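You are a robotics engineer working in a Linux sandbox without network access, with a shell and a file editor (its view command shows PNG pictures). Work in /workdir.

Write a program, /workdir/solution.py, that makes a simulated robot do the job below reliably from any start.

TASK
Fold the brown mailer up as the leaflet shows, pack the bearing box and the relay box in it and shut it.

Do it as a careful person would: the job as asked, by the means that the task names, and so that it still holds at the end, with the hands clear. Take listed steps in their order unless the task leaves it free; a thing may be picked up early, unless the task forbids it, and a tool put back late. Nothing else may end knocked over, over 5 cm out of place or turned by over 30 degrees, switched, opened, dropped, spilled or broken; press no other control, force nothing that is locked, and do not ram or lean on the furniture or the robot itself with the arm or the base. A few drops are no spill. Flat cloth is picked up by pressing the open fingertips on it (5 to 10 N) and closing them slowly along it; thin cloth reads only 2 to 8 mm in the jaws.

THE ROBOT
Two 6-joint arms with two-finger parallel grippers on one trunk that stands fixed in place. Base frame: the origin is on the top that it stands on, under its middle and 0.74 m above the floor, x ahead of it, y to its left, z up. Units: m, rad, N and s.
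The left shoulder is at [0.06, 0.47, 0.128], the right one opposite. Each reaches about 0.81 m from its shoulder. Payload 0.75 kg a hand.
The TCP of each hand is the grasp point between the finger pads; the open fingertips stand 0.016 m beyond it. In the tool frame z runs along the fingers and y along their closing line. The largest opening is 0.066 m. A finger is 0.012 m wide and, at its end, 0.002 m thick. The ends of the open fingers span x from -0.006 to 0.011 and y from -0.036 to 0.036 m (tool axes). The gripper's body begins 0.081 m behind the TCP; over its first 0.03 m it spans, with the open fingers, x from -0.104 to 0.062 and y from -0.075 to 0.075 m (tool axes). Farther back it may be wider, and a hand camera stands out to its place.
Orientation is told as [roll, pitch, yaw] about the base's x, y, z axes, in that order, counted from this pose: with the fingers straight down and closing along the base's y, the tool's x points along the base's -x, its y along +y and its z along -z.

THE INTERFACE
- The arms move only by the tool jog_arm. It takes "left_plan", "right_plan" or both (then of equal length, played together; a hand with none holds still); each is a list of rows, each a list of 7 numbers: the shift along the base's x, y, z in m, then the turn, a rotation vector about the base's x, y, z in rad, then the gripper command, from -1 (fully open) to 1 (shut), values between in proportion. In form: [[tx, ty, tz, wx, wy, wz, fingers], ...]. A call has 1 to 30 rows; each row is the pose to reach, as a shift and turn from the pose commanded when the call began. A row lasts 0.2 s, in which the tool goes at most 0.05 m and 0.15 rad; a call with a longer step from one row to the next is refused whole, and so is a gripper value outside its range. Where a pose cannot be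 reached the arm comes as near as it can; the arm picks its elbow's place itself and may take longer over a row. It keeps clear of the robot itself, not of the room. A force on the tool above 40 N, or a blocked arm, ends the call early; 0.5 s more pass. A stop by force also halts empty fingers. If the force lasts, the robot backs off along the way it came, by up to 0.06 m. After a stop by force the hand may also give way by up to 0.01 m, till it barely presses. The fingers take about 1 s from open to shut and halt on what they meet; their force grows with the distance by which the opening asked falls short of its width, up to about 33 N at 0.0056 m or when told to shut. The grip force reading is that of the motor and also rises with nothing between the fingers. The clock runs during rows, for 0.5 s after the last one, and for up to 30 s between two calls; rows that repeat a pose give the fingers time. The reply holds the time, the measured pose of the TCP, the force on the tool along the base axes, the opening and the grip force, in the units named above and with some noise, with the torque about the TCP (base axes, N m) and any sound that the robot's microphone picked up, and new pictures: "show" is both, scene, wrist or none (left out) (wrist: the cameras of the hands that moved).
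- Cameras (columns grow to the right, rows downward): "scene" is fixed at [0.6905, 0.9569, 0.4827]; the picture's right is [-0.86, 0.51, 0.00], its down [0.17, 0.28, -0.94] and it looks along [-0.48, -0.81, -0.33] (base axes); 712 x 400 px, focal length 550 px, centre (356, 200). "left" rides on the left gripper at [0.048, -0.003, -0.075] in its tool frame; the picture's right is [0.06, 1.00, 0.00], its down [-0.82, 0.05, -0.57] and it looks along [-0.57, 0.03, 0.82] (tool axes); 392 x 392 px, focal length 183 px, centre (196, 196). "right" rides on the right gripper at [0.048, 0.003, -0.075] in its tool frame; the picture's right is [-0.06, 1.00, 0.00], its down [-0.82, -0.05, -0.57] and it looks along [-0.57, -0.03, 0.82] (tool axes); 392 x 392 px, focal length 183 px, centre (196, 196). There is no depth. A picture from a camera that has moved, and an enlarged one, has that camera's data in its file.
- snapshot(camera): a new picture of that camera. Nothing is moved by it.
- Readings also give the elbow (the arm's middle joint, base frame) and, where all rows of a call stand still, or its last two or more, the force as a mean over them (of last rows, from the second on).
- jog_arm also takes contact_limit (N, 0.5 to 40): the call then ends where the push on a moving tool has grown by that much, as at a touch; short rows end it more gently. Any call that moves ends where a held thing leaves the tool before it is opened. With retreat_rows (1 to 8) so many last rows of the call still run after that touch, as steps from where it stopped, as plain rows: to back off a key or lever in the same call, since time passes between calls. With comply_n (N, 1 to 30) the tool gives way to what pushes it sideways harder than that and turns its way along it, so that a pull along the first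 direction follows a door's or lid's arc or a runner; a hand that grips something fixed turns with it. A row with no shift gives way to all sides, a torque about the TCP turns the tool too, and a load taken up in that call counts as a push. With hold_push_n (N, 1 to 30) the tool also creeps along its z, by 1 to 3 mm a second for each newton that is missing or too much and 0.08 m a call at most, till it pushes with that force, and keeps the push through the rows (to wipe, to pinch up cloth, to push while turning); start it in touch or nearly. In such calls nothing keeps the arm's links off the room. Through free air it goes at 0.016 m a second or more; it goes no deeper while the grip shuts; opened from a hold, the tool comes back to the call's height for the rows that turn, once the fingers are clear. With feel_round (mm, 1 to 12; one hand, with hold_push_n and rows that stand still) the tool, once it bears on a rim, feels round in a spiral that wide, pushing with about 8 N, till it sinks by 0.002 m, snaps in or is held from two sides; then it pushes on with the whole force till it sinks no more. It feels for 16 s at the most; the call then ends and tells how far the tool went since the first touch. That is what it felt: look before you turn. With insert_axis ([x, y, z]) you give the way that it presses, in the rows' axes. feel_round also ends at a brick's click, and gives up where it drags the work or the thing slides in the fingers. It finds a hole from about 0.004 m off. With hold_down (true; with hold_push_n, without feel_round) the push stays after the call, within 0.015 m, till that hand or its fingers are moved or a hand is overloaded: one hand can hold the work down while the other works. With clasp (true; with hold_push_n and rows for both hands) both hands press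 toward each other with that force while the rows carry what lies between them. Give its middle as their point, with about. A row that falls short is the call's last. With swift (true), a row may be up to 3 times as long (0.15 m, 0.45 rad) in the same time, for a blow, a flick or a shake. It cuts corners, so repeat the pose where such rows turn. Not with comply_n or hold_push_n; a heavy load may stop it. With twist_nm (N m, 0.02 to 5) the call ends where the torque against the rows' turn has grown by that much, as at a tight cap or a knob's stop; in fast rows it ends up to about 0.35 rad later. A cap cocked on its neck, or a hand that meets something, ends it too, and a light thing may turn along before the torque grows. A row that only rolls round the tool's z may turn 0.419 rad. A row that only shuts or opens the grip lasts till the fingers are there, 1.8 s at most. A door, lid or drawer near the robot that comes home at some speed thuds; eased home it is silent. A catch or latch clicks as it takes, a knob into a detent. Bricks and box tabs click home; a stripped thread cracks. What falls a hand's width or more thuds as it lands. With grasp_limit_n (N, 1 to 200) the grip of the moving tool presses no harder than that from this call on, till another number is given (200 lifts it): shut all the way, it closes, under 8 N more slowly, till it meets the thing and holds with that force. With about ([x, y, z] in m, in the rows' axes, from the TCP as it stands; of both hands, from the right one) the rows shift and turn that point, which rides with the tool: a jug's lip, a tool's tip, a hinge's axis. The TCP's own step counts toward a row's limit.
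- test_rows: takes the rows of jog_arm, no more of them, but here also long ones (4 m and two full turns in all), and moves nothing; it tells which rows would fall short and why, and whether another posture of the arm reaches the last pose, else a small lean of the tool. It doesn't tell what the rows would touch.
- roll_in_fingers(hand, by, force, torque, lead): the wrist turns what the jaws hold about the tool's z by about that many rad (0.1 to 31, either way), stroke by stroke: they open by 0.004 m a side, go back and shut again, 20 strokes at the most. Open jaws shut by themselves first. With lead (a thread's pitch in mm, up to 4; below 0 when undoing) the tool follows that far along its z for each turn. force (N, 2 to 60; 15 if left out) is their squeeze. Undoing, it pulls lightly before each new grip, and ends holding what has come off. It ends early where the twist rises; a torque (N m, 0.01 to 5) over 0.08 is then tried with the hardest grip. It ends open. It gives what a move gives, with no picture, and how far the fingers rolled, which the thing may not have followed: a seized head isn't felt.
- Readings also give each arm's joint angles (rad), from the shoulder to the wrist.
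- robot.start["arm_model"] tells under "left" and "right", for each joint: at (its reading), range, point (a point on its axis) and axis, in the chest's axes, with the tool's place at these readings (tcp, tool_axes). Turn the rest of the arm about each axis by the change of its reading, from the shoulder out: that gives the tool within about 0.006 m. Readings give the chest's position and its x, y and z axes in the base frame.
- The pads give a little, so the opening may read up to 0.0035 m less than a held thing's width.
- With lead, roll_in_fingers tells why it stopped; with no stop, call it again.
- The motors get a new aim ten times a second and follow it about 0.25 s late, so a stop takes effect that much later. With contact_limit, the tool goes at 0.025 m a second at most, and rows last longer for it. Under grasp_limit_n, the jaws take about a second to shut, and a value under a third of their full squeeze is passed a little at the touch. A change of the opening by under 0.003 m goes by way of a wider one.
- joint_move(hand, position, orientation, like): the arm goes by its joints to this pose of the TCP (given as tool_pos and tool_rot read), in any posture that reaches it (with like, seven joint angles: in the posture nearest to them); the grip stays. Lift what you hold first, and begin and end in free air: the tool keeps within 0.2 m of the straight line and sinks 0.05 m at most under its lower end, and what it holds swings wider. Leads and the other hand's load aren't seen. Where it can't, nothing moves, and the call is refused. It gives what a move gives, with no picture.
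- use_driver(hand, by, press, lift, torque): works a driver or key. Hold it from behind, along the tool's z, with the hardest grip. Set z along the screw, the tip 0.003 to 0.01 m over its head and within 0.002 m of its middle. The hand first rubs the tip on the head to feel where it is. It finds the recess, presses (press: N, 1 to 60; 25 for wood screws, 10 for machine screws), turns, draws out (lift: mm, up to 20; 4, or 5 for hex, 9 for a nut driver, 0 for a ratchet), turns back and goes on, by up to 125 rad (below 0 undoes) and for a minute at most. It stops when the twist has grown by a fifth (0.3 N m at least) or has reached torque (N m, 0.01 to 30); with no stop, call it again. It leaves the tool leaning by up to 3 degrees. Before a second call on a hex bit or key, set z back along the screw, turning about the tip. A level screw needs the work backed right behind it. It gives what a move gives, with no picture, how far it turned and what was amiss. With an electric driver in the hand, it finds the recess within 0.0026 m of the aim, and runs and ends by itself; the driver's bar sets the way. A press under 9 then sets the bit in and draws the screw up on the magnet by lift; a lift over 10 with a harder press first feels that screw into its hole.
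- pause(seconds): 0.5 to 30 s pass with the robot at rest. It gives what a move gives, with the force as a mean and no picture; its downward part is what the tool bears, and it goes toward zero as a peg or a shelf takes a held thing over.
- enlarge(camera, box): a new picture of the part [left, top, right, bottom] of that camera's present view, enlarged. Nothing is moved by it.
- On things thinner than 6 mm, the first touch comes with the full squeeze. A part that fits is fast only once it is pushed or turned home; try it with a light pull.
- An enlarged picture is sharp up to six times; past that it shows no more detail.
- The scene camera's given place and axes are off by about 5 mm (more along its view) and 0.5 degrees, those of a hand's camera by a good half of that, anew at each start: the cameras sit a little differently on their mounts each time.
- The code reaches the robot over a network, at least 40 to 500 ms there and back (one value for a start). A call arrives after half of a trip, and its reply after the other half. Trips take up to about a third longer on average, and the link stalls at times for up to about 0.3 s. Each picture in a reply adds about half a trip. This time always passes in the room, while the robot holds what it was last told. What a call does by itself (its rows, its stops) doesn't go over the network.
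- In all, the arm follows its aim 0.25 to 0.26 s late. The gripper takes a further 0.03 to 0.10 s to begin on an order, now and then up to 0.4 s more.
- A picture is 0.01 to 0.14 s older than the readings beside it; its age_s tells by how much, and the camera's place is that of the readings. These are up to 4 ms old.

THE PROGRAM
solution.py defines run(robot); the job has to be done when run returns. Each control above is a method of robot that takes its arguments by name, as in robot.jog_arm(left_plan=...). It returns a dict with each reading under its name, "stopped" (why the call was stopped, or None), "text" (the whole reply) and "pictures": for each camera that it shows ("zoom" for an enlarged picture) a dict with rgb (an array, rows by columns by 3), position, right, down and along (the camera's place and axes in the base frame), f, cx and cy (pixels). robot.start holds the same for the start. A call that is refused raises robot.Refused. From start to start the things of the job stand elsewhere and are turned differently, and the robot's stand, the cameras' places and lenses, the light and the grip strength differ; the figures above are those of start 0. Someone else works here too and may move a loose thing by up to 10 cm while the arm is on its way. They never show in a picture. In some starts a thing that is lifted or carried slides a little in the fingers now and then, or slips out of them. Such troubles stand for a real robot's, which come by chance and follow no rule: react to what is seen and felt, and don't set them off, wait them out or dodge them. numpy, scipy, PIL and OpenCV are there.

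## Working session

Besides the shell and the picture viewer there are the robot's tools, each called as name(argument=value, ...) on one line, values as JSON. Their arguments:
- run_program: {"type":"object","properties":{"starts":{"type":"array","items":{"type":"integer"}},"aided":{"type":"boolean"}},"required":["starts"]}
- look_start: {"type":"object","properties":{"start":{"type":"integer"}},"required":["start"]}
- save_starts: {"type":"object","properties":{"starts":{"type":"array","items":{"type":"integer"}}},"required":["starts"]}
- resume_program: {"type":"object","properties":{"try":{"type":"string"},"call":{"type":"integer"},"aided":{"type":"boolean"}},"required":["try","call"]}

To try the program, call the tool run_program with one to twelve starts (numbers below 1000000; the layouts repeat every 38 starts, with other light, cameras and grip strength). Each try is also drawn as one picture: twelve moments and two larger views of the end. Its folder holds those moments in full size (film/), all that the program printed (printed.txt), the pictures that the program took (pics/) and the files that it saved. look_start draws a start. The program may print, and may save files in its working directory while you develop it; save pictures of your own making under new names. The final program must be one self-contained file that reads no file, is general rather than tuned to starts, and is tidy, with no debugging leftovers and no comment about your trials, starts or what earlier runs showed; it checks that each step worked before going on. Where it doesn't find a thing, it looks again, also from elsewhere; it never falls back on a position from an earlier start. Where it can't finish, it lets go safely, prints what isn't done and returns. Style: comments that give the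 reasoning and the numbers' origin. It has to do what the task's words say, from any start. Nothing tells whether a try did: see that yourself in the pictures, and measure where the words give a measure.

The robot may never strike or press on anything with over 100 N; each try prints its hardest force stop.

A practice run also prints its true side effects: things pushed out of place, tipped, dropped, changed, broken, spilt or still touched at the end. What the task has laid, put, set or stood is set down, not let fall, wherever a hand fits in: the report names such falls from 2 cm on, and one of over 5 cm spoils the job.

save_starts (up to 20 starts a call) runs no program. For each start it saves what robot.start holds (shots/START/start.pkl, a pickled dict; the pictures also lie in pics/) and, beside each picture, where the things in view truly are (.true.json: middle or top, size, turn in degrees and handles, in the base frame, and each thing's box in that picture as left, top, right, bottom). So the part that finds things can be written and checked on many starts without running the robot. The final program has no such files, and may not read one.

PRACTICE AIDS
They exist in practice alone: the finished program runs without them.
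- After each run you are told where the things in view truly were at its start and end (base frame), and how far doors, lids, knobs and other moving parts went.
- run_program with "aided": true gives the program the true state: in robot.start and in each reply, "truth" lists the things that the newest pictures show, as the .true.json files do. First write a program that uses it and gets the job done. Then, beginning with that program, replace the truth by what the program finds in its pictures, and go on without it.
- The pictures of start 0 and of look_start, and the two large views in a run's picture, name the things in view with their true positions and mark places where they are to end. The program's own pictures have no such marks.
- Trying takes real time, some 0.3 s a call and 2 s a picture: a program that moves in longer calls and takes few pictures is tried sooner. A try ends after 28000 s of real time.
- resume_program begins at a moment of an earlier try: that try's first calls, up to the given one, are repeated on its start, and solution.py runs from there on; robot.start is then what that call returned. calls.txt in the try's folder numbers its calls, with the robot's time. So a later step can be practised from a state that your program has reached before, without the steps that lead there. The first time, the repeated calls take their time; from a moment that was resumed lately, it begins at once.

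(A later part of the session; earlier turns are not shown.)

View /tmp/m.png

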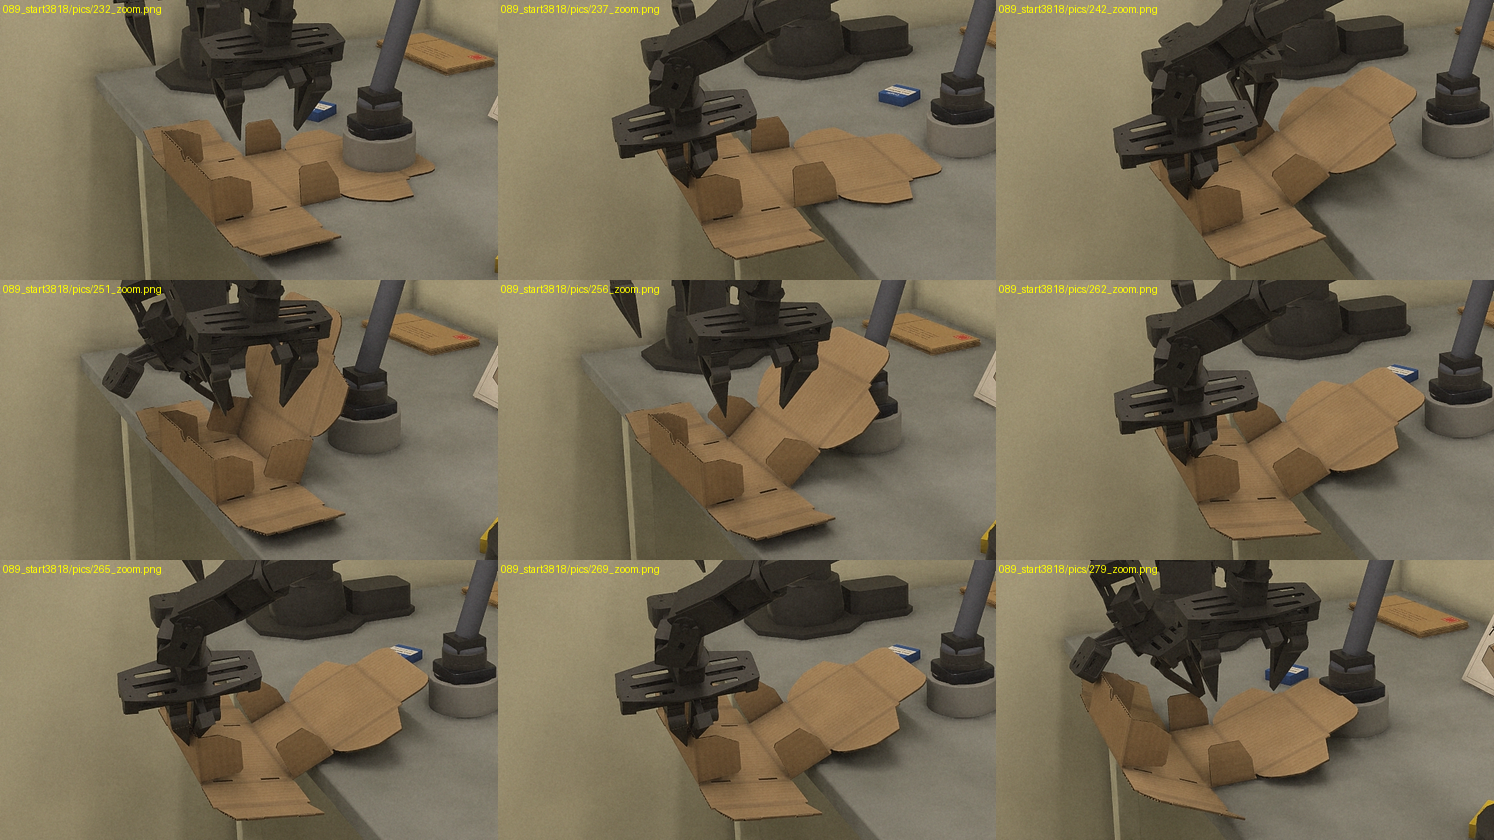

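```bash
cd /workdir && wc -l src/*.py && cat src/p3_move.py
```

```text
  217 src/p1_geo.py
  300 src/p2_see.py
  371 src/p3_move.py
  862 src/p4_job.py
 1750 total


# -------------------------------------------------------------------- moving

NO_PUSH = (0, 0, 0)
OPEN = 66


class Goal(namedtuple("Goal", "x y z spin out back gap finger push",
                      defaults=(0, 0, 0, OPEN, 0, NO_PUSH))):
    """A pose of the fingertips, told for the left hand; the right hand mirrors it in x.

    At spin 0 the jaws close along y, at 90 along x. The hand leans away from the
    mailer's middle by out and toward the lid by back. finger says which point is
    meant: 0 is between the fingertips; 1 is the front (spin 0) or outer (spin 90)
    fingertip and -1 the other one. push is the force to exert there.
    """

    def but(self, **changes):
        return self._replace(**changes)

    def by(self, x=0, y=0, z=0, **changes):
        return self._replace(x=self.x + x, y=self.y + y, z=self.z + z, **changes)

    def toward(self, other, share):
        return Goal(*(a + (np.asarray(b) - a) * share for a, b in zip(self, other)))

    @property
    def place(self):
        return np.array(self[:3], float)

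    @property
    def axes(self):
        return Rotation.from_euler("XYZ", [-self.back, self.out, self.spin], True).as_matrix()

    @property
    def point(self):
        """The point that is meant, in tool axes: the fingertips end 16 mm beyond the TCP."""
        return np.array([2.5, self.finger * self.gap / 2, 16])


def leaning(axes):
    back, out, spin = Rotation.from_matrix(axes).as_euler("XYZ", True)
    return dict(spin=wrap(spin - 40) + 40, out=out, back=-back)


class Arm:
    """One arm's kinematics, with its sag, friction and softness made up for."""

    JOINTS = [0, 1, 3, 4, 5, 6]                              # the third reading is no joint
    SAG = np.array([0, 2.8, 2, 12, 8, 0]) * 1e-3             # rad per N m of own weight
    FRICTION = np.array([3, 9, 8, 4.5, 4.7, 3.5]) * 1e-3     # rad by which a joint trails
    SOFTNESS = np.array([20, 3.8, 4, 16, 26, 100]) * 1e-3    # rad per N m of load
    BACKMOST = -0.22    # rad; a wall can stand so near that the upper arm meets it at -0.3

    def __init__(self, start, name):
        self.name, self.side, self.mark = name, *((1, "+") if name == "left" else (-1, "-"))
        model = start["arm_model"][name]
        chest = pose(np.array(start["chest axes"]).T, np.array(start["chest position"]) * 1000)
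        self.zero = np.array(model["at"])[self.JOINTS]
        self.range = np.array(model["range"])[self.JOINTS]
        self.points = carry(chest, np.array(model["point"])[self.JOINTS] * 1000)
        self.axes = unit(np.array(model["axis"])[self.JOINTS] @ chest[:3, :3].T)
        axes = Rotation.from_matrix(chest[:3, :3] @ np.array(model["tool_axes"]).T).as_matrix()
        self.tool = pose(axes, carry(chest, np.array(model["tcp"]) * 1000))
        self.offsets, self.mount = np.zeros(6), np.eye(4)    # found by Rig.calibrate
        self.goal = Goal(0, 0, 0)
        self.read(start)
        self.rest()
        self.commanded = self.forward(self.joints - 0.8 * self.sag(self.joints))[0]

    def forward(self, joints):
        """The tool's pose, and each joint's point and axis."""
        frame, points, axes = np.eye(4), [], []
        for point, axis, angle in zip(self.points, self.axes, joints - self.zero):
            points.append(carry(frame, point))
            axes.append(frame[:3, :3] @ axis)
            frame = frame @ hinge(point, axis * angle)
        return frame @ self.tool, np.array(points), np.array(axes)

    def solve(self, target, joints):
        for _ in range(40):
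            tool, points, axes = self.forward(joints)
            error = np.r_[(target - tool)[:3, 3] / 1000, turn_between(tool, target)]
            if abs(error).max() < 1e-5:
                break
            slopes = np.c_[np.cross(axes, tool[:3, 3] - points) / 1000, axes]
            step = np.linalg.solve(slopes @ slopes.T + 1e-6 * np.eye(6), slopes @ error)
            joints = joints + step * min(1, 0.4 / abs(step).max())
        return joints

    def sag(self, joints):
        tool, points, axes = self.forward(joints)
        masses = ((1, 0.8, 0.3 * points[1] + 0.7 * points[2]), (2, 0.75, (points[2] + points[4]) / 2),
                  (5, 0.9, points[4] + 90 * tool[:3, 2] - 10 * tool[:3, 0]))
        return self.SAG * sum((np.cross(centre - points, -9.81e-3 * kg * Z_AXIS) * axes).sum(1)
                              * (np.arange(6) <= link) for link, kg, centre in masses)

    def read(self, reply):
        axes = Rotation.from_euler("xyz", reply[self.name + "_tool_rot"]).as_matrix() * (-1, 1, -1)
        self.reading = pose(axes, np.array(reply[self.name + "_tool_pos"]) * 1000)
        coarse = np.array(reply[self.name + "_joint angles"])[self.JOINTS]
        fine = self.solve(self.reading, coarse)
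        self.joints = fine if abs(fine - coarse).max() < 0.02 else coarse
        self.width = reply[self.name + "_grip_width"] * 1000
        self.actual = self.forward(self.joints + self.offsets)[0]

    def rest(self):
        """Take the place where the hand is as its aim."""
        self.aim, self.aimed_joints = self.actual, self.joints
        self.goal = self.goal.but(push=NO_PUSH)
        self.lead, self.bias = np.zeros(6), np.zeros(3)

    def pose_of(self, goal, frame):
        flip = np.array([self.side, 1, 1])
        axes = flip[:, None] * goal.axes * (1, -self.side, -1)
        return frame @ pose(axes, goal.place * flip - axes @ (goal.point * (1, self.side, 1)))

    def goal_of(self, tool, frame, **changes):
        goal, flip, local = self.goal.but(**changes), np.array([self.side, 1, 1]), inverse(frame) @ tool
        x, y, z = carry(local, goal.point * (1, self.side, 1)) * flip
        axes = flip[:, None] * local[:3, :3] * (1, -self.side, -1)
        return goal.but(x=x, y=y, z=z, **leaning(axes))

    def hulls(self):
        """Corners of boxes round the gripper, the wrist and the forearm."""
        points, cube = self.forward(self.joints + self.offsets)[1], grid(*[(-35, 35)] * 3)
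        body = np.r_[grid((-104, 62), (-75, 75), (-81, -150)), grid((0,), (-36, 36), (16,))]
        links = ((carry(self.actual, (0, 0, -150)), points[4]), (points[4], points[2]))
        return [carry(self.actual, body)] + [np.r_[a + cube, b + cube] for a, b in links]

    def command(self, goal, frame):
        """The pose to ask for so that the fingertips truly reach the goal and push there."""
        for _ in range(6):
            self.goal, self.aim = goal, self.pose_of(goal, frame)
            target = pose(self.aim[:3, :3], self.aim[:3, 3] + self.bias)
            joints = self.solve(target, self.aimed_joints + self.offsets) - self.offsets
            # Leaning the hand inward brings the upper arm forward, about degree for degree.
            strain = np.degrees(self.BACKMOST - joints[1])
            if strain < 0.3:
                break
            goal = goal.but(out=goal.out - min(20, strain))
        joints = np.clip(joints, self.range[:, 0] + 0.05, self.range[:, 1] - 0.05)
        self.lead = np.clip(self.lead + 5 * (joints - self.aimed_joints), -self.FRICTION, self.FRICTION)
        self.aimed_joints = joints
        tool, points, axes = self.forward(joints + self.offsets)
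        force = frame[:3, :3] @ np.multiply(goal.push, (self.side, 1, 1))
        levers = (carry(tool, goal.point * (1, self.side, 1)) - points) / 1000
        torques = (np.cross(levers, force) * axes).sum(1)
        return self.forward(joints + self.lead - self.sag(joints) + self.SOFTNESS * torques)[0]


# Where the mailer is worked on: between the arms, its lid toward the robot, and
# just far enough out for a hand that leans back by 57 degrees to clear the mast.
BENCH = on_table(210, 0, 90)
HOME = Goal(160, -10, 130, out=15)    # clear of the mailer in any shape, and in full view of it


class Rig:
    """The two arms and the cameras, and what is believed about the mailer."""

    def __init__(self, robot):
        self.robot = robot
        self.arms = self.left, self.right = Arm(robot.start, "left"), Arm(robot.start, "right")
        self.scene = View(robot.start["pictures"]["scene"], camera_pose(robot.start["pictures"]["scene"]))
        self.mailer = Mailer(BENCH)
        self.tones, self.views = {}, []
        self.clicks = self.stops = 0

    def other(self, arm):
        return self.right if arm is self.left else self.left

    def call(self, control, **arguments):
        reply = getattr(self.robot, control)(**arguments)
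        self.clicks += sum(line.count("click") for line in reply["text"].splitlines()
                           if line.startswith("heard"))
        if "left_tool_pos" in reply:
            for arm in self.arms:
                arm.read(reply)
        return reply

    def wait(self, seconds):
        self.call("pause", seconds=seconds)

    def here(self, arm, frame=None, **changes):
        """The hand's last goal, moved to where the fingertips have really got."""
        frame = self.mailer.frame if frame is None else frame
        x, y, z = arm.goal_of(arm.actual, frame).place
        return arm.goal_of(arm.aim, frame).but(x=x, y=y, z=z, **changes)

    def go(self, plans, speed=125, dwell=0, trim=0, frame=None, **options):
        """Move hands through their goals at speed mm/s; False if something stopped them.

        dwell is the number of rows (0.2 s) to stay at the end. With trim, that share
        of the error left at the end is taken off the moves that follow.
        """
        frame = self.mailer.frame if frame is None else frame
        paths = {}
        for arm, goals in plans.items():
            goals, paths[arm] = [goals] if isinstance(goals, Goal) else goals, []
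            last = arm.goal_of(arm.aim, frame, finger=goals[0].finger)
            for goal in goals:
                # A row takes at most 7.5 degrees, 14 mm of opening and 8 N.
                count = int(0.999 * max(
                    norm(goal.place - last.place) * 5 / speed, abs(goal.gap - last.gap) / 14,
                    norm(np.subtract(goal[3:6], last[3:6])) / 7.5,
                    norm(np.subtract(goal.push, last.push)) / 8)) + 1
                paths[arm] += [last.toward(goal, (k + 1) / count) for k in range(count)]
                last = goal
        count = max(map(len, paths.values())) + dwell
        rows = [{arm: (arm.command(path[min(k, len(path) - 1)], frame), arm.goal.gap)
                 for arm, path in paths.items()} for k in range(count)]
        arrived = self.play(rows, options)
        for arm in plans:
            if arrived:
                arm.bias = np.clip(arm.bias + trim * (arm.aim - arm.actual)[:3, 3], -25, 25)
        return arrived

    def play(self, rows, options):
        """Send rows, each {arm: (pose, opening)}, in calls of 30."""
        while rows:
            rows = self.in_short_steps(rows)
            batch, plans = rows[:30], {}
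            for arm in batch[0]:
                plans[arm.name + "_plan"] = [
                    np.r_[(row[arm][0] - arm.commanded)[:3, 3] / 1000,
                          turn_between(arm.commanded, row[arm][0]),
                          np.clip(1 - 2 * row[arm][1] / OPEN, -1, 1)].round(6).tolist() for row in batch]
            reply = self.call("jog_arm", **plans, **options)
            if not reply["stopped"] and "out of reach" not in reply["text"]:
                for arm in batch[0]:
                    arm.commanded = batch[-1][arm][0]
                rows = rows[30:]
                continue
            standing = {arm: (arm.commanded, arm.goal.gap) for arm in self.arms}
            for arm in self.arms:
                arm.commanded = arm.reading
            # A panel that gives way between the jaws is reported as a lost hold: carry on.
            lost = re.search(r"row (\d+).*left the tool", reply["text"])
            if not lost:
                for arm in self.arms:
                    arm.rest()
                self.stops += 1
                if self.stops > 3:
                    raise Failed("the hands keep being stopped")
                return False
            rows = [{**standing, **row} for row in rows[min(int(lost[1]), len(rows) - 1):]]
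        return True

    @staticmethod
    def in_short_steps(rows):
        """Split every step that exceeds the interface's 50 mm or 0.15 rad."""
        result, last = [], {arm: arm.commanded for arm in rows[0]}
        for row in rows:
            moves = {arm: (turn_between(last[arm], row[arm][0]), (row[arm][0] - last[arm])[:3, 3])
                     for arm in row}
            count = int(max(max(norm(spin) / 0.147, norm(shift) / 49) for spin, shift in moves.values())) + 1
            for share in np.arange(1, count + 1) / count:
                result.append({arm: (pose(turn(spin * share) @ last[arm][:3, :3],
                                          last[arm][:3, 3] + shift * share), row[arm][1])
                               for arm, (spin, shift) in moves.items()})
            last = {arm: row[arm][0] for arm in row}
        return result

    def press(self, goals, force, frame=None):
        """Set fingertips down on a surface and press; the joints' give sets the force."""
        frame = self.mailer.frame if frame is None else frame
        for height in (30, 20, 20):
            self.go({arm: [goal.by(z=height), goal.by(z=8)] for arm, goal in goals.items()},
                    trim=0.6, frame=frame)
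            if all(norm((arm.aim - arm.actual)[:2, 3]) < 2.5 for arm in goals):
                break
        self.go({arm: [goal.by(z=1), goal.but(push=(0, 0, -8))] for arm, goal in goals.items()},
                20, frame=frame)
        for arm in goals:
            # Aiming at where the surface turned out to be is no way back up: the friction stays as it is.
            lead = arm.lead
            arm.command(self.here(arm, frame), frame)
            arm.lead = lead
        self.go({arm: arm.goal.but(push=force) for arm in goals}, frame=frame)

    def lift(self, arms, height=40, frame=None, **options):
        """Take the push off first, or the hand's spring would flick the work away."""
        eased = {arm: self.here(arm, frame, push=NO_PUSH) for arm in arms}
        self.go({arm: [goal, goal.by(z=height)] for arm, goal in eased.items()}, frame=frame, **options)

    def hand_view(self, arm):
        picture = self.call("snapshot", camera=arm.name)["pictures"][arm.name]
        camera = arm.actual @ inverse(arm.reading) @ camera_pose(picture) @ arm.mount
        return View(picture, camera, self.tones.get(arm.name), self.other(arm).hulls()[:1])

    def scene_view(self, middle=None):
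        """The scene camera, enlarged to 0.9 mm a pixel like a hand's camera."""
        middle = carry(self.mailer.frame, (0, 30, 60)) if middle is None else middle
        half = np.array([320, 180]) * self.scene.focal / norm(middle - self.scene.camera[:3, 3])
        half = np.minimum(half, self.scene.centre)
        pixel = np.clip(self.scene.project(middle), half, 2 * self.scene.centre - half)
        box = [int(value) for value in (*(pixel - half), *(pixel + half))]
        picture = self.call("enlarge", camera="scene", box=box)["pictures"]["zoom"]
        hulls = self.left.hulls() + self.right.hulls()
        return View(picture, self.scene.camera, self.tones.get("scene"), hulls)

    def stand_back(self, arms):
        self.go({arm: HOME for arm in arms}, 175, dwell=1, trim=0.5, frame=BENCH)

    def look(self, arms, expected=None, move=True, wary=False):
        """Update the belief from these hands' cameras and the scene camera; gives the creases' angles."""
        if move:
            self.stand_back(arms)
        for enough in (0.38, 0.35, 0.3):
            self.views = [self.hand_view(arm) for arm in arms] + [self.scene_view()]
            mailer, agreement = recognise(self.views, self.mailer, expected or {}, wary)
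            if agreement > enough:
                self.mailer = mailer
                return mailer.angles
            self.go({arm: self.here(arm).by(z=25) for arm in arms}, dwell=1)
        raise Failed("the mailer was not found in the expected shape")

    def calibrate(self):
        """Find the blank, and from views of it the arms' joint offsets and the cameras' mounts."""
        for attempt in range(3):
            self.go({arm: Goal(170, 30 - 40 * attempt, 170) for arm in self.arms}, dwell=1, frame=BENCH)
            self.tones = {}
            views = [self.hand_view(arm) for arm in self.arms] + [self.scene_view(BENCH[:3, 3])]
            self.tones = {name: view.tone for name, view in zip(("left", "right", "scene"), views)}
            self.mailer = scan_place(views, Mailer(on_table(190, 0, 0)), 125 + 50 * attempt, 180)
            shots = []
            for goal in (Goal(170, 0, 130, 70, 5, -10), Goal(130, 30, 100, 40, 25, 15), Goal(150, 20, 120),
                         Goal(130, 0, 80, -35, 20, -20), Goal(150, 10, 110, -70, 15, 5), HOME):
                self.go({arm: goal for arm in self.arms}, dwell=1, trim=0.5, frame=BENCH)
                for arm in self.arms:
                    view = self.hand_view(arm)
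                    on_tool = inverse(arm.actual) @ view.camera @ inverse(arm.mount)
                    shots.append((arm, arm.joints, on_tool, view))
            self.fit_arms(shots, (15, 0.06))
            if self.fit_arms(shots, (4, 0.015)):
                view = self.scene_view()
                fit_camera(view, self.mailer, (6, 0.012))
                self.scene.camera = view.camera
                return
            for arm in self.arms:
                arm.offsets, arm.mount = np.zeros(6), np.eye(4)
        raise Failed("the flat mailer was not found")

    def fit_arms(self, shots, doubt):
        """One round of the calibration; True if most views agree on the result."""
        blank, seen = self.mailer, []
        for arm, joints, on_tool, view in shots:
            if fit_camera(view, blank, doubt).mean() > 0.3:
                edges = find_edges(view, blank, 3)
                seen.append((arm, joints, on_tool, view.camera, edges.points[::4], edges.slopes[::4]))
        # The errors to expect: joint offsets, mount shift, mount turn; then the blank's place.
        scale = np.array(([0.015] * 3 + [0.05] * 3 + [2] * 3 + [0.005] * 3) * 2 + [15, 15, 3])

        def misfit(state):
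            values = state * scale
            for arm, own in zip(self.arms, values[:24].reshape(2, 12)):
                arm.offsets, arm.mount = own[:6], pose(turn(own[9:]), own[6:9])
            self.mailer = blank.shifted(*values[24:])
            moved, errors = self.mailer.frame @ inverse(blank.frame), [state]
            for arm, joints, on_tool, camera, points, slopes in seen:
                model = arm.forward(joints + arm.offsets)[0] @ on_tool @ arm.mount
                errors.append(((carry(camera @ inverse(model) @ moved, points) - points) * slopes).sum(1))
            return np.concatenate(errors)

        errors = misfit(least_squares(misfit, np.zeros(27), loss="soft_l1", max_nfev=30).x)
        for arm, joints, on_tool, view in shots:
            view.camera = arm.forward(joints + arm.offsets)[0] @ on_tool @ arm.mount
        for arm in self.arms:
            arm.aim = arm.actual = arm.forward(arm.joints + arm.offsets)[0]
        return len(seen) >= len(shots) - 2 and errors.std() < 1.5
```

```bash
cd /workdir && sed -n 1,420p src/p4_job.py
```

```text
# ------------------------------------------------------------------- the job

class Crease(namedtuple("Crease", "panel x y along_x along_y length")):
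    """A point on a crease of the flat blank, the way out to the panel's edge, and how far that is."""

    def goal(self, out, z, lean, gap, finger, push_out=0, push_up=0):
        x, y = self.along_x, self.along_y
        return Goal(self.x + out * x, self.y + out * y, z, 90 * x, lean * x, lean * y, gap, finger,
                    (push_out * x, push_out * y, push_up))


FRONT = Crease("front", 45, -54, 0, -1, 59.5)
BACK_EAR = Crease("back ear", 90, 79, 1, 0, 50.8)
INNER = Crease("inner", 159.1, 0, 1, 0, 58.4)
WALL_TOP = Goal(90.5, -8, 62, 90, 44, 0, 12, -1)    # one fingertip on a side wall, one outside it
PIVOT = (0, 52, 0)              # middle of the smallest circle round the flat blank
BERTH = 33                      # each box's place, to either side of the tray's middle
CLEAR_OF_MAST = 327             # the flap ends 277 mm behind the middle, the mast's foot 40 mm ahead
PICK_SPOT = (240, 20)           # beside the tray, where a hand can turn freely


def part_way(start, end, share):
    """A pose of the blank between two others, turning about its pivot."""
    yaw = yaw_of(start) + share * wrap(yaw_of(end) - yaw_of(start))
    pivot = carry(start, PIVOT) * (1 - share) + carry(end, PIVOT) * share
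    return on_table(*(pivot - carry(on_table(0, 0, yaw), PIVOT))[:2], yaw)


def front_grip(angle, gap, x, height, out=0, **more):
    """Jaws astride the front wall when that is folded by angle."""
    y, z = -54 - height * cos(angle), HALF_CARD + height * sin(angle)
    return Goal(x, y, z, 0, out, angle - 90, gap, **more)


def ear_grip(angle, gap, above=0, **more):
    """Jaws on the back ear when the back wall is raised by angle.

    The hand has room to turn by 60 degrees; for the rest the ear pivots between the pads.
    """
    back = np.interp(angle, [0, 30, 90], [30, 0, -30])
    y = 54 + 36 * cos(angle) - 26 * sin(angle) + above * sin(back)
    z = HALF_CARD + 36 * sin(angle) + 26 * cos(angle) + above * cos(back)
    return Goal(90, y, z, 90, 0, back, gap, **more)


class Job(Rig):
    """The steps. Each checks its result in new pictures and tries again a few times."""

    def __init__(self, robot):
        super().__init__(robot)
        self.seen = {}              # for each small box, the hand on its side and its last place
        self.holder = None          # the hand that holds the tray by a wall's top
        self.first_x = None         # how far ahead the blank was found

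    @property
    def safe_x(self):
        """The table may end 120 mm past the blank's middle; this keeps the whole floor on it."""
        return min(BENCH[0, 3], self.first_x + 60)

    def moved(self, arm, goal, frame):
        """A goal for a mailer that lay at frame, told in the present mailer's frame."""
        return arm.goal_of(arm.pose_of(goal, frame), self.mailer.frame, **goal._asdict())

    # ---- the small boxes

    @staticmethod
    def on_box(arm, item, place):
        """Shut fingertips on a box on the table, the gripper's long side away from the lid."""
        # Near the shoulder the hand leans away from it, or the gripper would meet the arm's base.
        away = lifted(place) - arm.points[0] * (1, 1, 0)
        lean = np.clip((260 - norm(away)) / 3, 0, 42) * unit(away) @ BENCH[:3, :3]
        x, y, _ = carry(inverse(BENCH), lifted(place)) + lean / 4
        return Goal(x * arm.side, y, item.size[2] + 2, -90 if y > 60 else 90, lean[0] * arm.side, lean[1], 0)

    def sight(self, arm, item, goal):
        """Look for a box from this goal. The hand goes there high up and wide of the lid."""
        def zone(spots):
            return (abs(spots - (170, 310 * arm.side)) < (290, 210)).all(-1)

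        last, way = self.here(arm, BENCH), []
        if norm((goal.place - last.place)[:2]) > 40 or abs(goal.spin - last.spin) > 30:
            way = [last.but(z=max(last.z, 100))] + [g.but(x=max(g.x, 230), z=125) for g in (last, goal)]
        self.go({arm: way + [goal]}, 150, dwell=1, trim=0.7, frame=BENCH)
        return find_item(self.hand_view(arm), item, zone)

    def find(self, item):
        """Spot a box from afar, then measure it from close above, where the hand stays."""
        first, place = self.seen[item]
        lookouts = (Goal(230, -20, 130, -90, -12), Goal(230, 100, 130, -90, -15),
                    Goal(250, -110, 150, -90, -15), Goal(210, 20, 150))
        for arm in (first, self.other(first)):
            for lookout in (None, *lookouts):
                if lookout:
                    found = self.sight(arm, item, lookout)
                    place = found and found.place
                for _ in range(3):
                    if place is not None:
                        found = self.sight(arm, item, self.on_box(arm, item, place).by(z=45, gap=OPEN))
                        if found and found.misfit < SHARP and norm(found.place - place) < 30:
                            self.seen[item] = arm, found.place
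                            return arm, found
                        place = found and found.place
                place = None
        raise Failed("the %s was not found" % item.name)

    def slide(self, arm, route, frame):
        """Slide a box under a fingertip: the pad grips its top better than the ground does."""
        self.press({arm: route[0]}, (0, 0, -9), frame)
        for start, end in zip(route, route[1:]):
            drag = 3 * unit(end.place - start.place) - 9 * Z_AXIS
            self.go({arm: [start.toward(end, share).but(spin=route[0].spin, push=drag)
                           for share in (0.2, 1)]}, 60, dwell=1, frame=frame)
        self.lift([arm], 40, frame)

    def shift(self, arm, item, places):
        self.slide(arm, [self.on_box(arm, item, place) for place in places], BENCH)
        self.seen[item] = arm, places[-1]

    def clear_way(self, target):
        """Slide aside any box that lies where the blank or the fingers will pass."""
        frames = [part_way(self.mailer.frame, target, share) for share in np.linspace(0, 1, 30)]
        frames += [on_table(x, 0, 90) for x in np.linspace(min(200, target[0, 3]), 335, 8)]
        free = np.ones((1200, 1200), np.uint8)      # mm, with the base's origin in the middle
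        for frame in frames:
            for outline in Mailer(frame).outlines():
                cv2.fillPoly(free, [np.int32(outline[:, 1::-1] + 600)], 0)
        room = cv2.distanceTransform(free, cv2.DIST_L2, 5)
        for item, side in zip(ITEMS, (-1, 1)):
            self.seen[item] = self.left if side * self.mailer.frame[1, 0] > 0 else self.right, None
            for _ in range(5):
                arm, (_, place, _) = self.find(item)
                if room[tuple(np.int32(place + 600))] > 46:     # half a diagonal and 10 mm
                    break
                spots = grid(np.arange(min(place[0], self.first_x - 70), max(place[0], self.first_x + 90), 5),
                             arm.side * np.arange(170, 390, 5))
                lack = np.maximum(0, 64 - room[tuple(np.int32(spots + 600).T)])
                lack += np.maximum(0, 170 - norm(spots - arm.points[0, :2]))
                self.shift(arm, item, [place, spots[np.argmin(norm(spots - place) + 10 * lack)]])
            else:
                raise Failed("the %s lies in the way" % item.name)
            self.go({arm: [arm.goal.but(z=110), Goal(230, 0, 125, arm.goal.spin)]}, 150, frame=BENCH)
            self.stand_back([arm])

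    def pack(self):
        """Put each box in the nearer free half; one that is missed or lost is sought anew."""
        side = self.seen[ITEMS[0]][0].side
        for item, x in zip(ITEMS, (BERTH * side, -BERTH * side)):
            for _ in range(8):
                arm = self.pick(item)
                if arm:
                    self.put_in(arm, item, x * arm.side)
                    if self.settle(arm, item, x * arm.side):
                        break
            else:
                raise Failed("the %s is not packed" % item.name)

    def pick(self, item):
        """Bring a box beside the tray and grip it across its width; gives the hand, or None."""
        arm, found = self.find(item)
        spot = carry(BENCH, (PICK_SPOT[0] * arm.side, PICK_SPOT[1], 0))[:2]
        if norm(found.place - spot) > 30:
            # A box that lies behind the lid's wing goes outward first.
            corner = [(found.place[0], spot[1])] if abs(found.place[1]) < abs(spot[1]) - 15 else []
            self.shift(arm, item, [found.place, *corner, spot])
            return None
        period = 90 if item.size[0] == item.size[1] else 180

        def grasp(sighting, spin):
            x, y, _ = carry(inverse(BENCH), lifted(sighting.place))
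            spin += wrap((sighting.yaw - 90) * arm.side - spin, period)
            # Gripped 3 mm off its middle, the box will leave more room for the flap.
            return Goal(x * arm.side - 3 * cos(spin), y - 3 * sin(spin), 3, spin)

        goal = grasp(found, 90)
        again = self.sight(arm, item, goal.by(z=40))
        if not again or again.misfit > SHARP or norm(again.place - found.place) > 15:
            return None
        goal = grasp(again, goal.spin)
        self.go({arm: [goal.by(z=22), goal, goal.but(gap=0)]}, 60, dwell=3, frame=BENCH)
        if self.holds(arm, item):
            return arm
        self.go({arm: [self.here(arm, BENCH, gap=OPEN), goal.by(z=60)]}, frame=BENCH)
        return None

    @staticmethod
    def holds(arm, item):
        """The pads give, so the opening reads up to 3.5 mm less than the box's width."""
        return -5 < arm.width - item.size[1] < 3

    def put_in(self, arm, item, x):
        """Carry the box low, lift it just over the wall and set it down in its half of the tray."""
        down = Goal(x, 0, 5, 90, gap=0)
        self.go({arm: [self.here(arm).by(z=14), Goal(215, -5, 17, 90, gap=0), Goal(160, -5, 17, 90, gap=0)]},
                trim=0.7)
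        if self.holds(arm, item):
            self.go({arm: [down.but(x=145, y=-5, z=80), down.but(y=-5, z=80), down.but(z=25)]}, trim=0.7)
        if self.holds(arm, item):
            self.go({arm: down}, 25)
        release = self.here(arm, gap=item.size[1] + 9)
        self.go({arm: release}, dwell=2)
        self.go({arm: [release.by(z=20), release.but(y=-6, z=95)]})

    def settle(self, arm, item, x):
        """Look into the tray and nudge the box clear of where wings and flap go; False if not there."""
        def local(spots):
            return carry(inverse(self.mailer.frame), lifted(spots))[..., :2] * (arm.side, 1)

        above, berth = Goal(x, -6, 95, 90), np.array([x, 3])
        for last in (False, False, True):
            self.go({arm: [arm.goal.but(z=95), above]}, dwell=1)
            self.look([arm], move=False)
            found = find_item(self.views[0], item, lambda spots: (abs(local(spots)) < (88, 56)).all(-1), 3)
            if last or not found or norm(local(found.place) - berth) < 7.5:
                break
            place = local(found.place)
            top = Goal(*np.clip(place, (-55, -22), (55, 28)), item.size[2] + 3, 90, 0, -15, 0)
            self.hold(self.other(arm))      # or the tray would slide along
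            self.slide(arm, [top, top.by(*(berth - place))], self.mailer.frame)
            self.let_go(self.other(arm))
        self.go({arm: above.but(x=160, y=-30, z=130)})
        self.stand_back([arm])
        return bool(found)

    # ---- the blank

    def fetch_blank(self):
        """Lay the blank straight between the arms, where each hand reaches its own side."""
        self.first_x = self.mailer.frame[0, 3]
        # Never toward the leaflet, which stands just behind the flap.
        target = on_table(max(self.safe_x, self.first_x + 5), 0, 90)
        self.clear_way(target)
        self.square_blank(target)

    def square_blank(self, target):
        """Turn and drag the flat blank to target with two fingertips, 45 degrees a stroke."""
        solid = cv2.erode(np.uint8(CHART >= 0), np.ones((25, 25)))
        spots = lifted(np.argwhere(solid[::4, ::4])[:, ::-1] * 4 - 300)
        for _ in range(10):
            self.look(self.arms)
            start = self.mailer.frame
            angle = abs(wrap(yaw_of(start) - 90))
            if angle < 3 and norm((start - target)[:2, 3]) < 7:
                return
            frames = [part_way(start, target, share) for share in np.linspace(0, 1 / (angle // 46 + 1), 7)]
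            routes = {}
            for arm in self.arms:
                wanted = carry(frames[3], PIVOT) + (45, 125 * arm.side, 0)
                spot = spots[np.argmin(norm((carry(frames[3], spots) - wanted) * (1, 1.5, 1)))]
                places = [carry(inverse(BENCH) @ frame, spot) for frame in frames]
                routes[arm] = [Goal(x * arm.side, y, 4, 90, 10, gap=0) for x, y, _ in places]
            self.drag(routes, (0, 0, -11), frames[-1])
        raise Failed("the blank could not be brought between the arms")

    def recentre(self, short=25):
        """Bring the blank back if it lies more than short mm short of the bench, or far off it."""
        x, y = (self.mailer.frame - BENCH)[:2, 3]
        if not -short < x < 65 or abs(y) > 35 or abs(yaw_of(self.mailer.frame) - 90) > 12:
            self.square_blank(BENCH)

    def drag(self, routes, push, end):
        """Press on the card and move it; sliding it over the table takes about 3 N a hand."""
        self.press({arm: route[0] for arm, route in routes.items()}, push, BENCH)
        plans = {}
        for arm, route in routes.items():
            way = route[-1].place - route[0].place
            friction = 3 * way / max(norm(way), 10)
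            plans[arm] = [goal.but(z=arm.goal.z, push=friction + push) for goal in route[1:]]
        self.go(plans, 50, dwell=1, frame=BENCH)
        self.lift(self.arms, 30, BENCH)
        self.mailer.frame = end

    def pinch_up(self, arm, crease, free, force=13, squeeze=7):
        """Raise a flat panel's edge by some 15 degrees, so that a finger fits under it.

        One fingertip presses just inside the crease, the other closes lightly on
        the edge, and the hand rolls about the first. margin is the second one's
        distance from the edge, varied from try to try by the calibration's error.
        """
        name = crease.panel + ("" if crease is FRONT else arm.mark)
        for margin in (3, 2, 4, 1, 2, 3, 5, 2):
            self.press({arm: crease.goal(crease.length + margin - OPEN, 4, 2.3, OPEN, -1)}, (0, 0, -20))
            out = (arm.goal.x - crease.x) * crease.along_x + (arm.goal.y - crease.y) * crease.along_y
            z, gap = arm.goal.z, 46
            self.go({arm: crease.goal(out, z, 2.3, gap, (margin - OPEN) / gap, -2, -20)},
                    dwell=3, grasp_limit_n=squeeze)
            self.go({arm: [crease.goal(out, z, 2.3 - 42.3 * share, gap, (margin + 4 * share - OPEN) / gap,
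                                       2 * share - 2, (20 - force) * share - 20)
                           for share in np.linspace(0, 1, 12)[1:]]})
            self.go({arm: arm.goal.but(gap=OPEN, finger=-1)})
            self.lift([arm], 50, grasp_limit_n=200)
            if self.look(free, {name: (-3, 15, 36)})[name] > 9:
                return
        raise Failed("the %s would not come up" % crease.panel)

    def fold_front(self):
        """Fold the front wall to nearly 150 degrees and hold it there: 0.6 of that stays."""
        arm, holder = self.left, self.right
        self.pinch_up(arm, FRONT, self.arms, force=20, squeeze=10)
        self.recentre(7)
        for _ in range(4):
            angle = self.mailer.angles["front"]
            if angle < 50:
                self.scoop_front(arm, holder, angle)
            else:
                self.go({arm: front_grip(angle, 30, 32, 90)}, trim=0.7)
                self.go({arm: [front_grip(angle, gap, 32, 40) for gap in (30, 0)]}, dwell=2)
            # Past 138 degrees the ears rest on the side flaps, and the wall has to be pushed on.
            self.go({arm: [front_grip(a, 0, 32, 40) for a in np.linspace(max(angle, 70), 138, 8)]
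                     + [front_grip(143, 0, 32, 40, push=(0, 0, -10)),
                        front_grip(146, 0, 32, 40, push=(0, 0, -14))]}, dwell=3)
            self.wait(20)
            self.go({arm: [front_grip(140, 0, 32, 40, push=(0, 0, -3))]
                     + [front_grip(a, 0, 32, 40) for a in np.linspace(135, 90, 6)]
                     + [front_grip(90, 30, 32, 40), front_grip(90, 30, 32, 90)]})
            ears = {"front ear" + mark: (-36, -12, 9) for mark in "+-"}
            if self.look(self.arms, {"front": (0, 87, 105), **ears})["front"] > 81:
                return
        raise Failed("the front wall does not stand")

    def scoop_front(self, arm, holder, angle):
        """Lift the front wall to 60 degrees on one finger and close the jaws on it."""
        crease, lean = FRONT._replace(x=32), 30
        # The fingertip passes halfway between the table and the wall's edge.
        edge = crease.length * sin(angle)
        depth = (edge + HALF_CARD - np.clip(edge / 2 + 1, 6.5, 8)) / cos(lean)

        def under(a, share=1):
            push = share * (140 / crease.length * sin(a) + 1.2 * cos(a))    # the crease takes 140 N mm
            return crease.goal(crease.length * cos(a) + HALF_CARD - depth * sin(lean),
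                               crease.length * sin(a) + HALF_CARD - depth * cos(lean),
                               lean, 36, 1, -push).but(out=20)

        def against_holder(goals, **options):
            self.go({arm: goals, holder: [holder.goal.but(push=(0, -goal.push[1], -20)) for goal in goals]},
                    250, **options)

        first = under(angle, 0)
        self.go({arm: Goal(80, -100, 70, 0, 22, -10, 40), holder: Goal(60, 28, 60, 90, 20, gap=0)})
        self.press({holder: Goal(60, 28, 4, 90, 20, gap=0)}, (0, 0, -20))
        self.go({arm: first.by(y=-14, z=30)}, trim=0.7)
        self.go({arm: first.by(y=-14)})
        against_holder([first.by(y=-6), first, under(angle, 0.5)]
                       + [under(a) for a in np.linspace(angle, 60, 7)]
                       + [front_grip(60, gap, 32, 40, 20, finger=0.85, push=(0, 2.5, 0)) for gap in (30, 20)])
        against_holder([front_grip(60, 10, 32, 40, 20, finger=0.6, push=(0, 1, 0)),
                        front_grip(60, 0, 32, 40, 20)], dwell=3)
        self.lift([holder], 30)
        self.go({holder: Goal(170, 15, 100, 90, 10, gap=0)})

    def fold_ears(self, arm):
        """Fold one side's ears while the other hand pins the blank down.

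        The side flap's edge is pinched up now too, as no wall stands in the hand's way yet.
        """
        holder = self.other(arm)
        self.recentre()
        self.go({holder: Goal(135, 15, 90, 90, 10, gap=0)})
        self.press({holder: Goal(125, 15, 4, 90, 10, gap=0)}, (0, 0, -20))
        self.look([arm])
        for crease in (INNER, BACK_EAR):
            self.go({arm: crease.goal(crease.length - 50, 90, 0, OPEN, -1)})
            self.pinch_up(arm, crease, [arm])
        for name, fold in (("back ear", self.fold_back_ear), ("front ear", self.fold_front_ear)):
            for _ in range(3):
                fold(arm, self.mailer.angles[name + arm.mark])
                if self.look([arm], {name + arm.mark: (-18, 90, 111)})[name + arm.mark] > 80:
                    break
            else:
                raise Failed("a %s does not stand square" % name)
        self.lift([holder], 80)
        self.stand_back([holder])

    def fold_back_ear(self, arm, angle):
        """One finger lifts the ear, pushes it over and presses it flat; it springs back to upright."""
        ear, lean = BACK_EAR, 20
        depth = min(ear.length * sin(angle) - 5, 13) / cos(lean)

        def at(a, lift=0, press=0):
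            tilt = np.interp(a, [90, 140], [lean, 12])
            if a <= 90 - lean:
                # The ear's edge rides on the finger, whose tip is depth beyond it.
                out = ear.length * cos(a) + HALF_CARD - depth * sin(lean)
                z = ear.length * sin(a) + HALF_CARD - depth * cos(lean)
                return ear.goal(out, z, tilt, 40, 1, -lift * cos(a))
            reach = ear.length - max(depth, 12)
            out, z = reach * cos(a) + HALF_CARD * sin(a), HALF_CARD + reach * sin(a) - HALF_CARD * cos(a)
            return ear.goal(out, z, tilt, 40, 1, -press * sin(a), press * cos(a))

        self.go({arm: [at(angle).by(x=25, z=75), at(angle).by(x=12, z=30)]}, trim=0.7)
        self.go({arm: at(angle).by(x=12)})
        self.go({arm: [at(a, lift=2.5) for a in np.linspace(min(angle, 70), 70, 6)]
                 + [at(a) for a in np.linspace(70, 172, 8)[1:]] + [at(172, press=5)]}, 40, dwell=4)
        self.go({arm: [at(a) for a in np.linspace(172, 86, 5)] + [at(86).by(x=8), at(86).by(x=8, z=50)]})

    def fold_front_ear(self, arm, angle):
        """Grip the upright ear and hold it at 160 degrees for 10 s; it springs back to square."""
        wall = self.mailer.angles["front"]

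        def at(a, gap, height=34, reach=40):
            return Goal(90 + reach * cos(a), -54 - height * cos(wall) + reach * sin(a) * sin(wall),
                        HALF_CARD + height * sin(wall) + reach * sin(a) * cos(wall),
                        a, 12 * cos(a), 12 * sin(a) + wall - 90, gap)

        self.go({arm: at(angle, 30, 80)}, trim=0.7)
        self.go({arm: [at(angle, 30), at(angle, 0)]}, dwell=2)
        self.go({arm: [at(a, 0) for a in np.linspace(angle, 162, 26)]})
        self.wait(10)
        self.go({arm: [at(a, 0) for a in np.linspace(155, 90, 10)] + [at(90, 30), at(90, 30, 90)]})

    def raise_back(self):
        """Raise back wall and lid by the right ear, and leave the right hand clamping it.

        The flap lies under the mast, so the left hand first pulls the blank out by
        its front wall, and brings it back while the lid rises.
        """
        puller, lifter = self.left, self.right
        self.look(self.arms)
        for _ in range(3):
```

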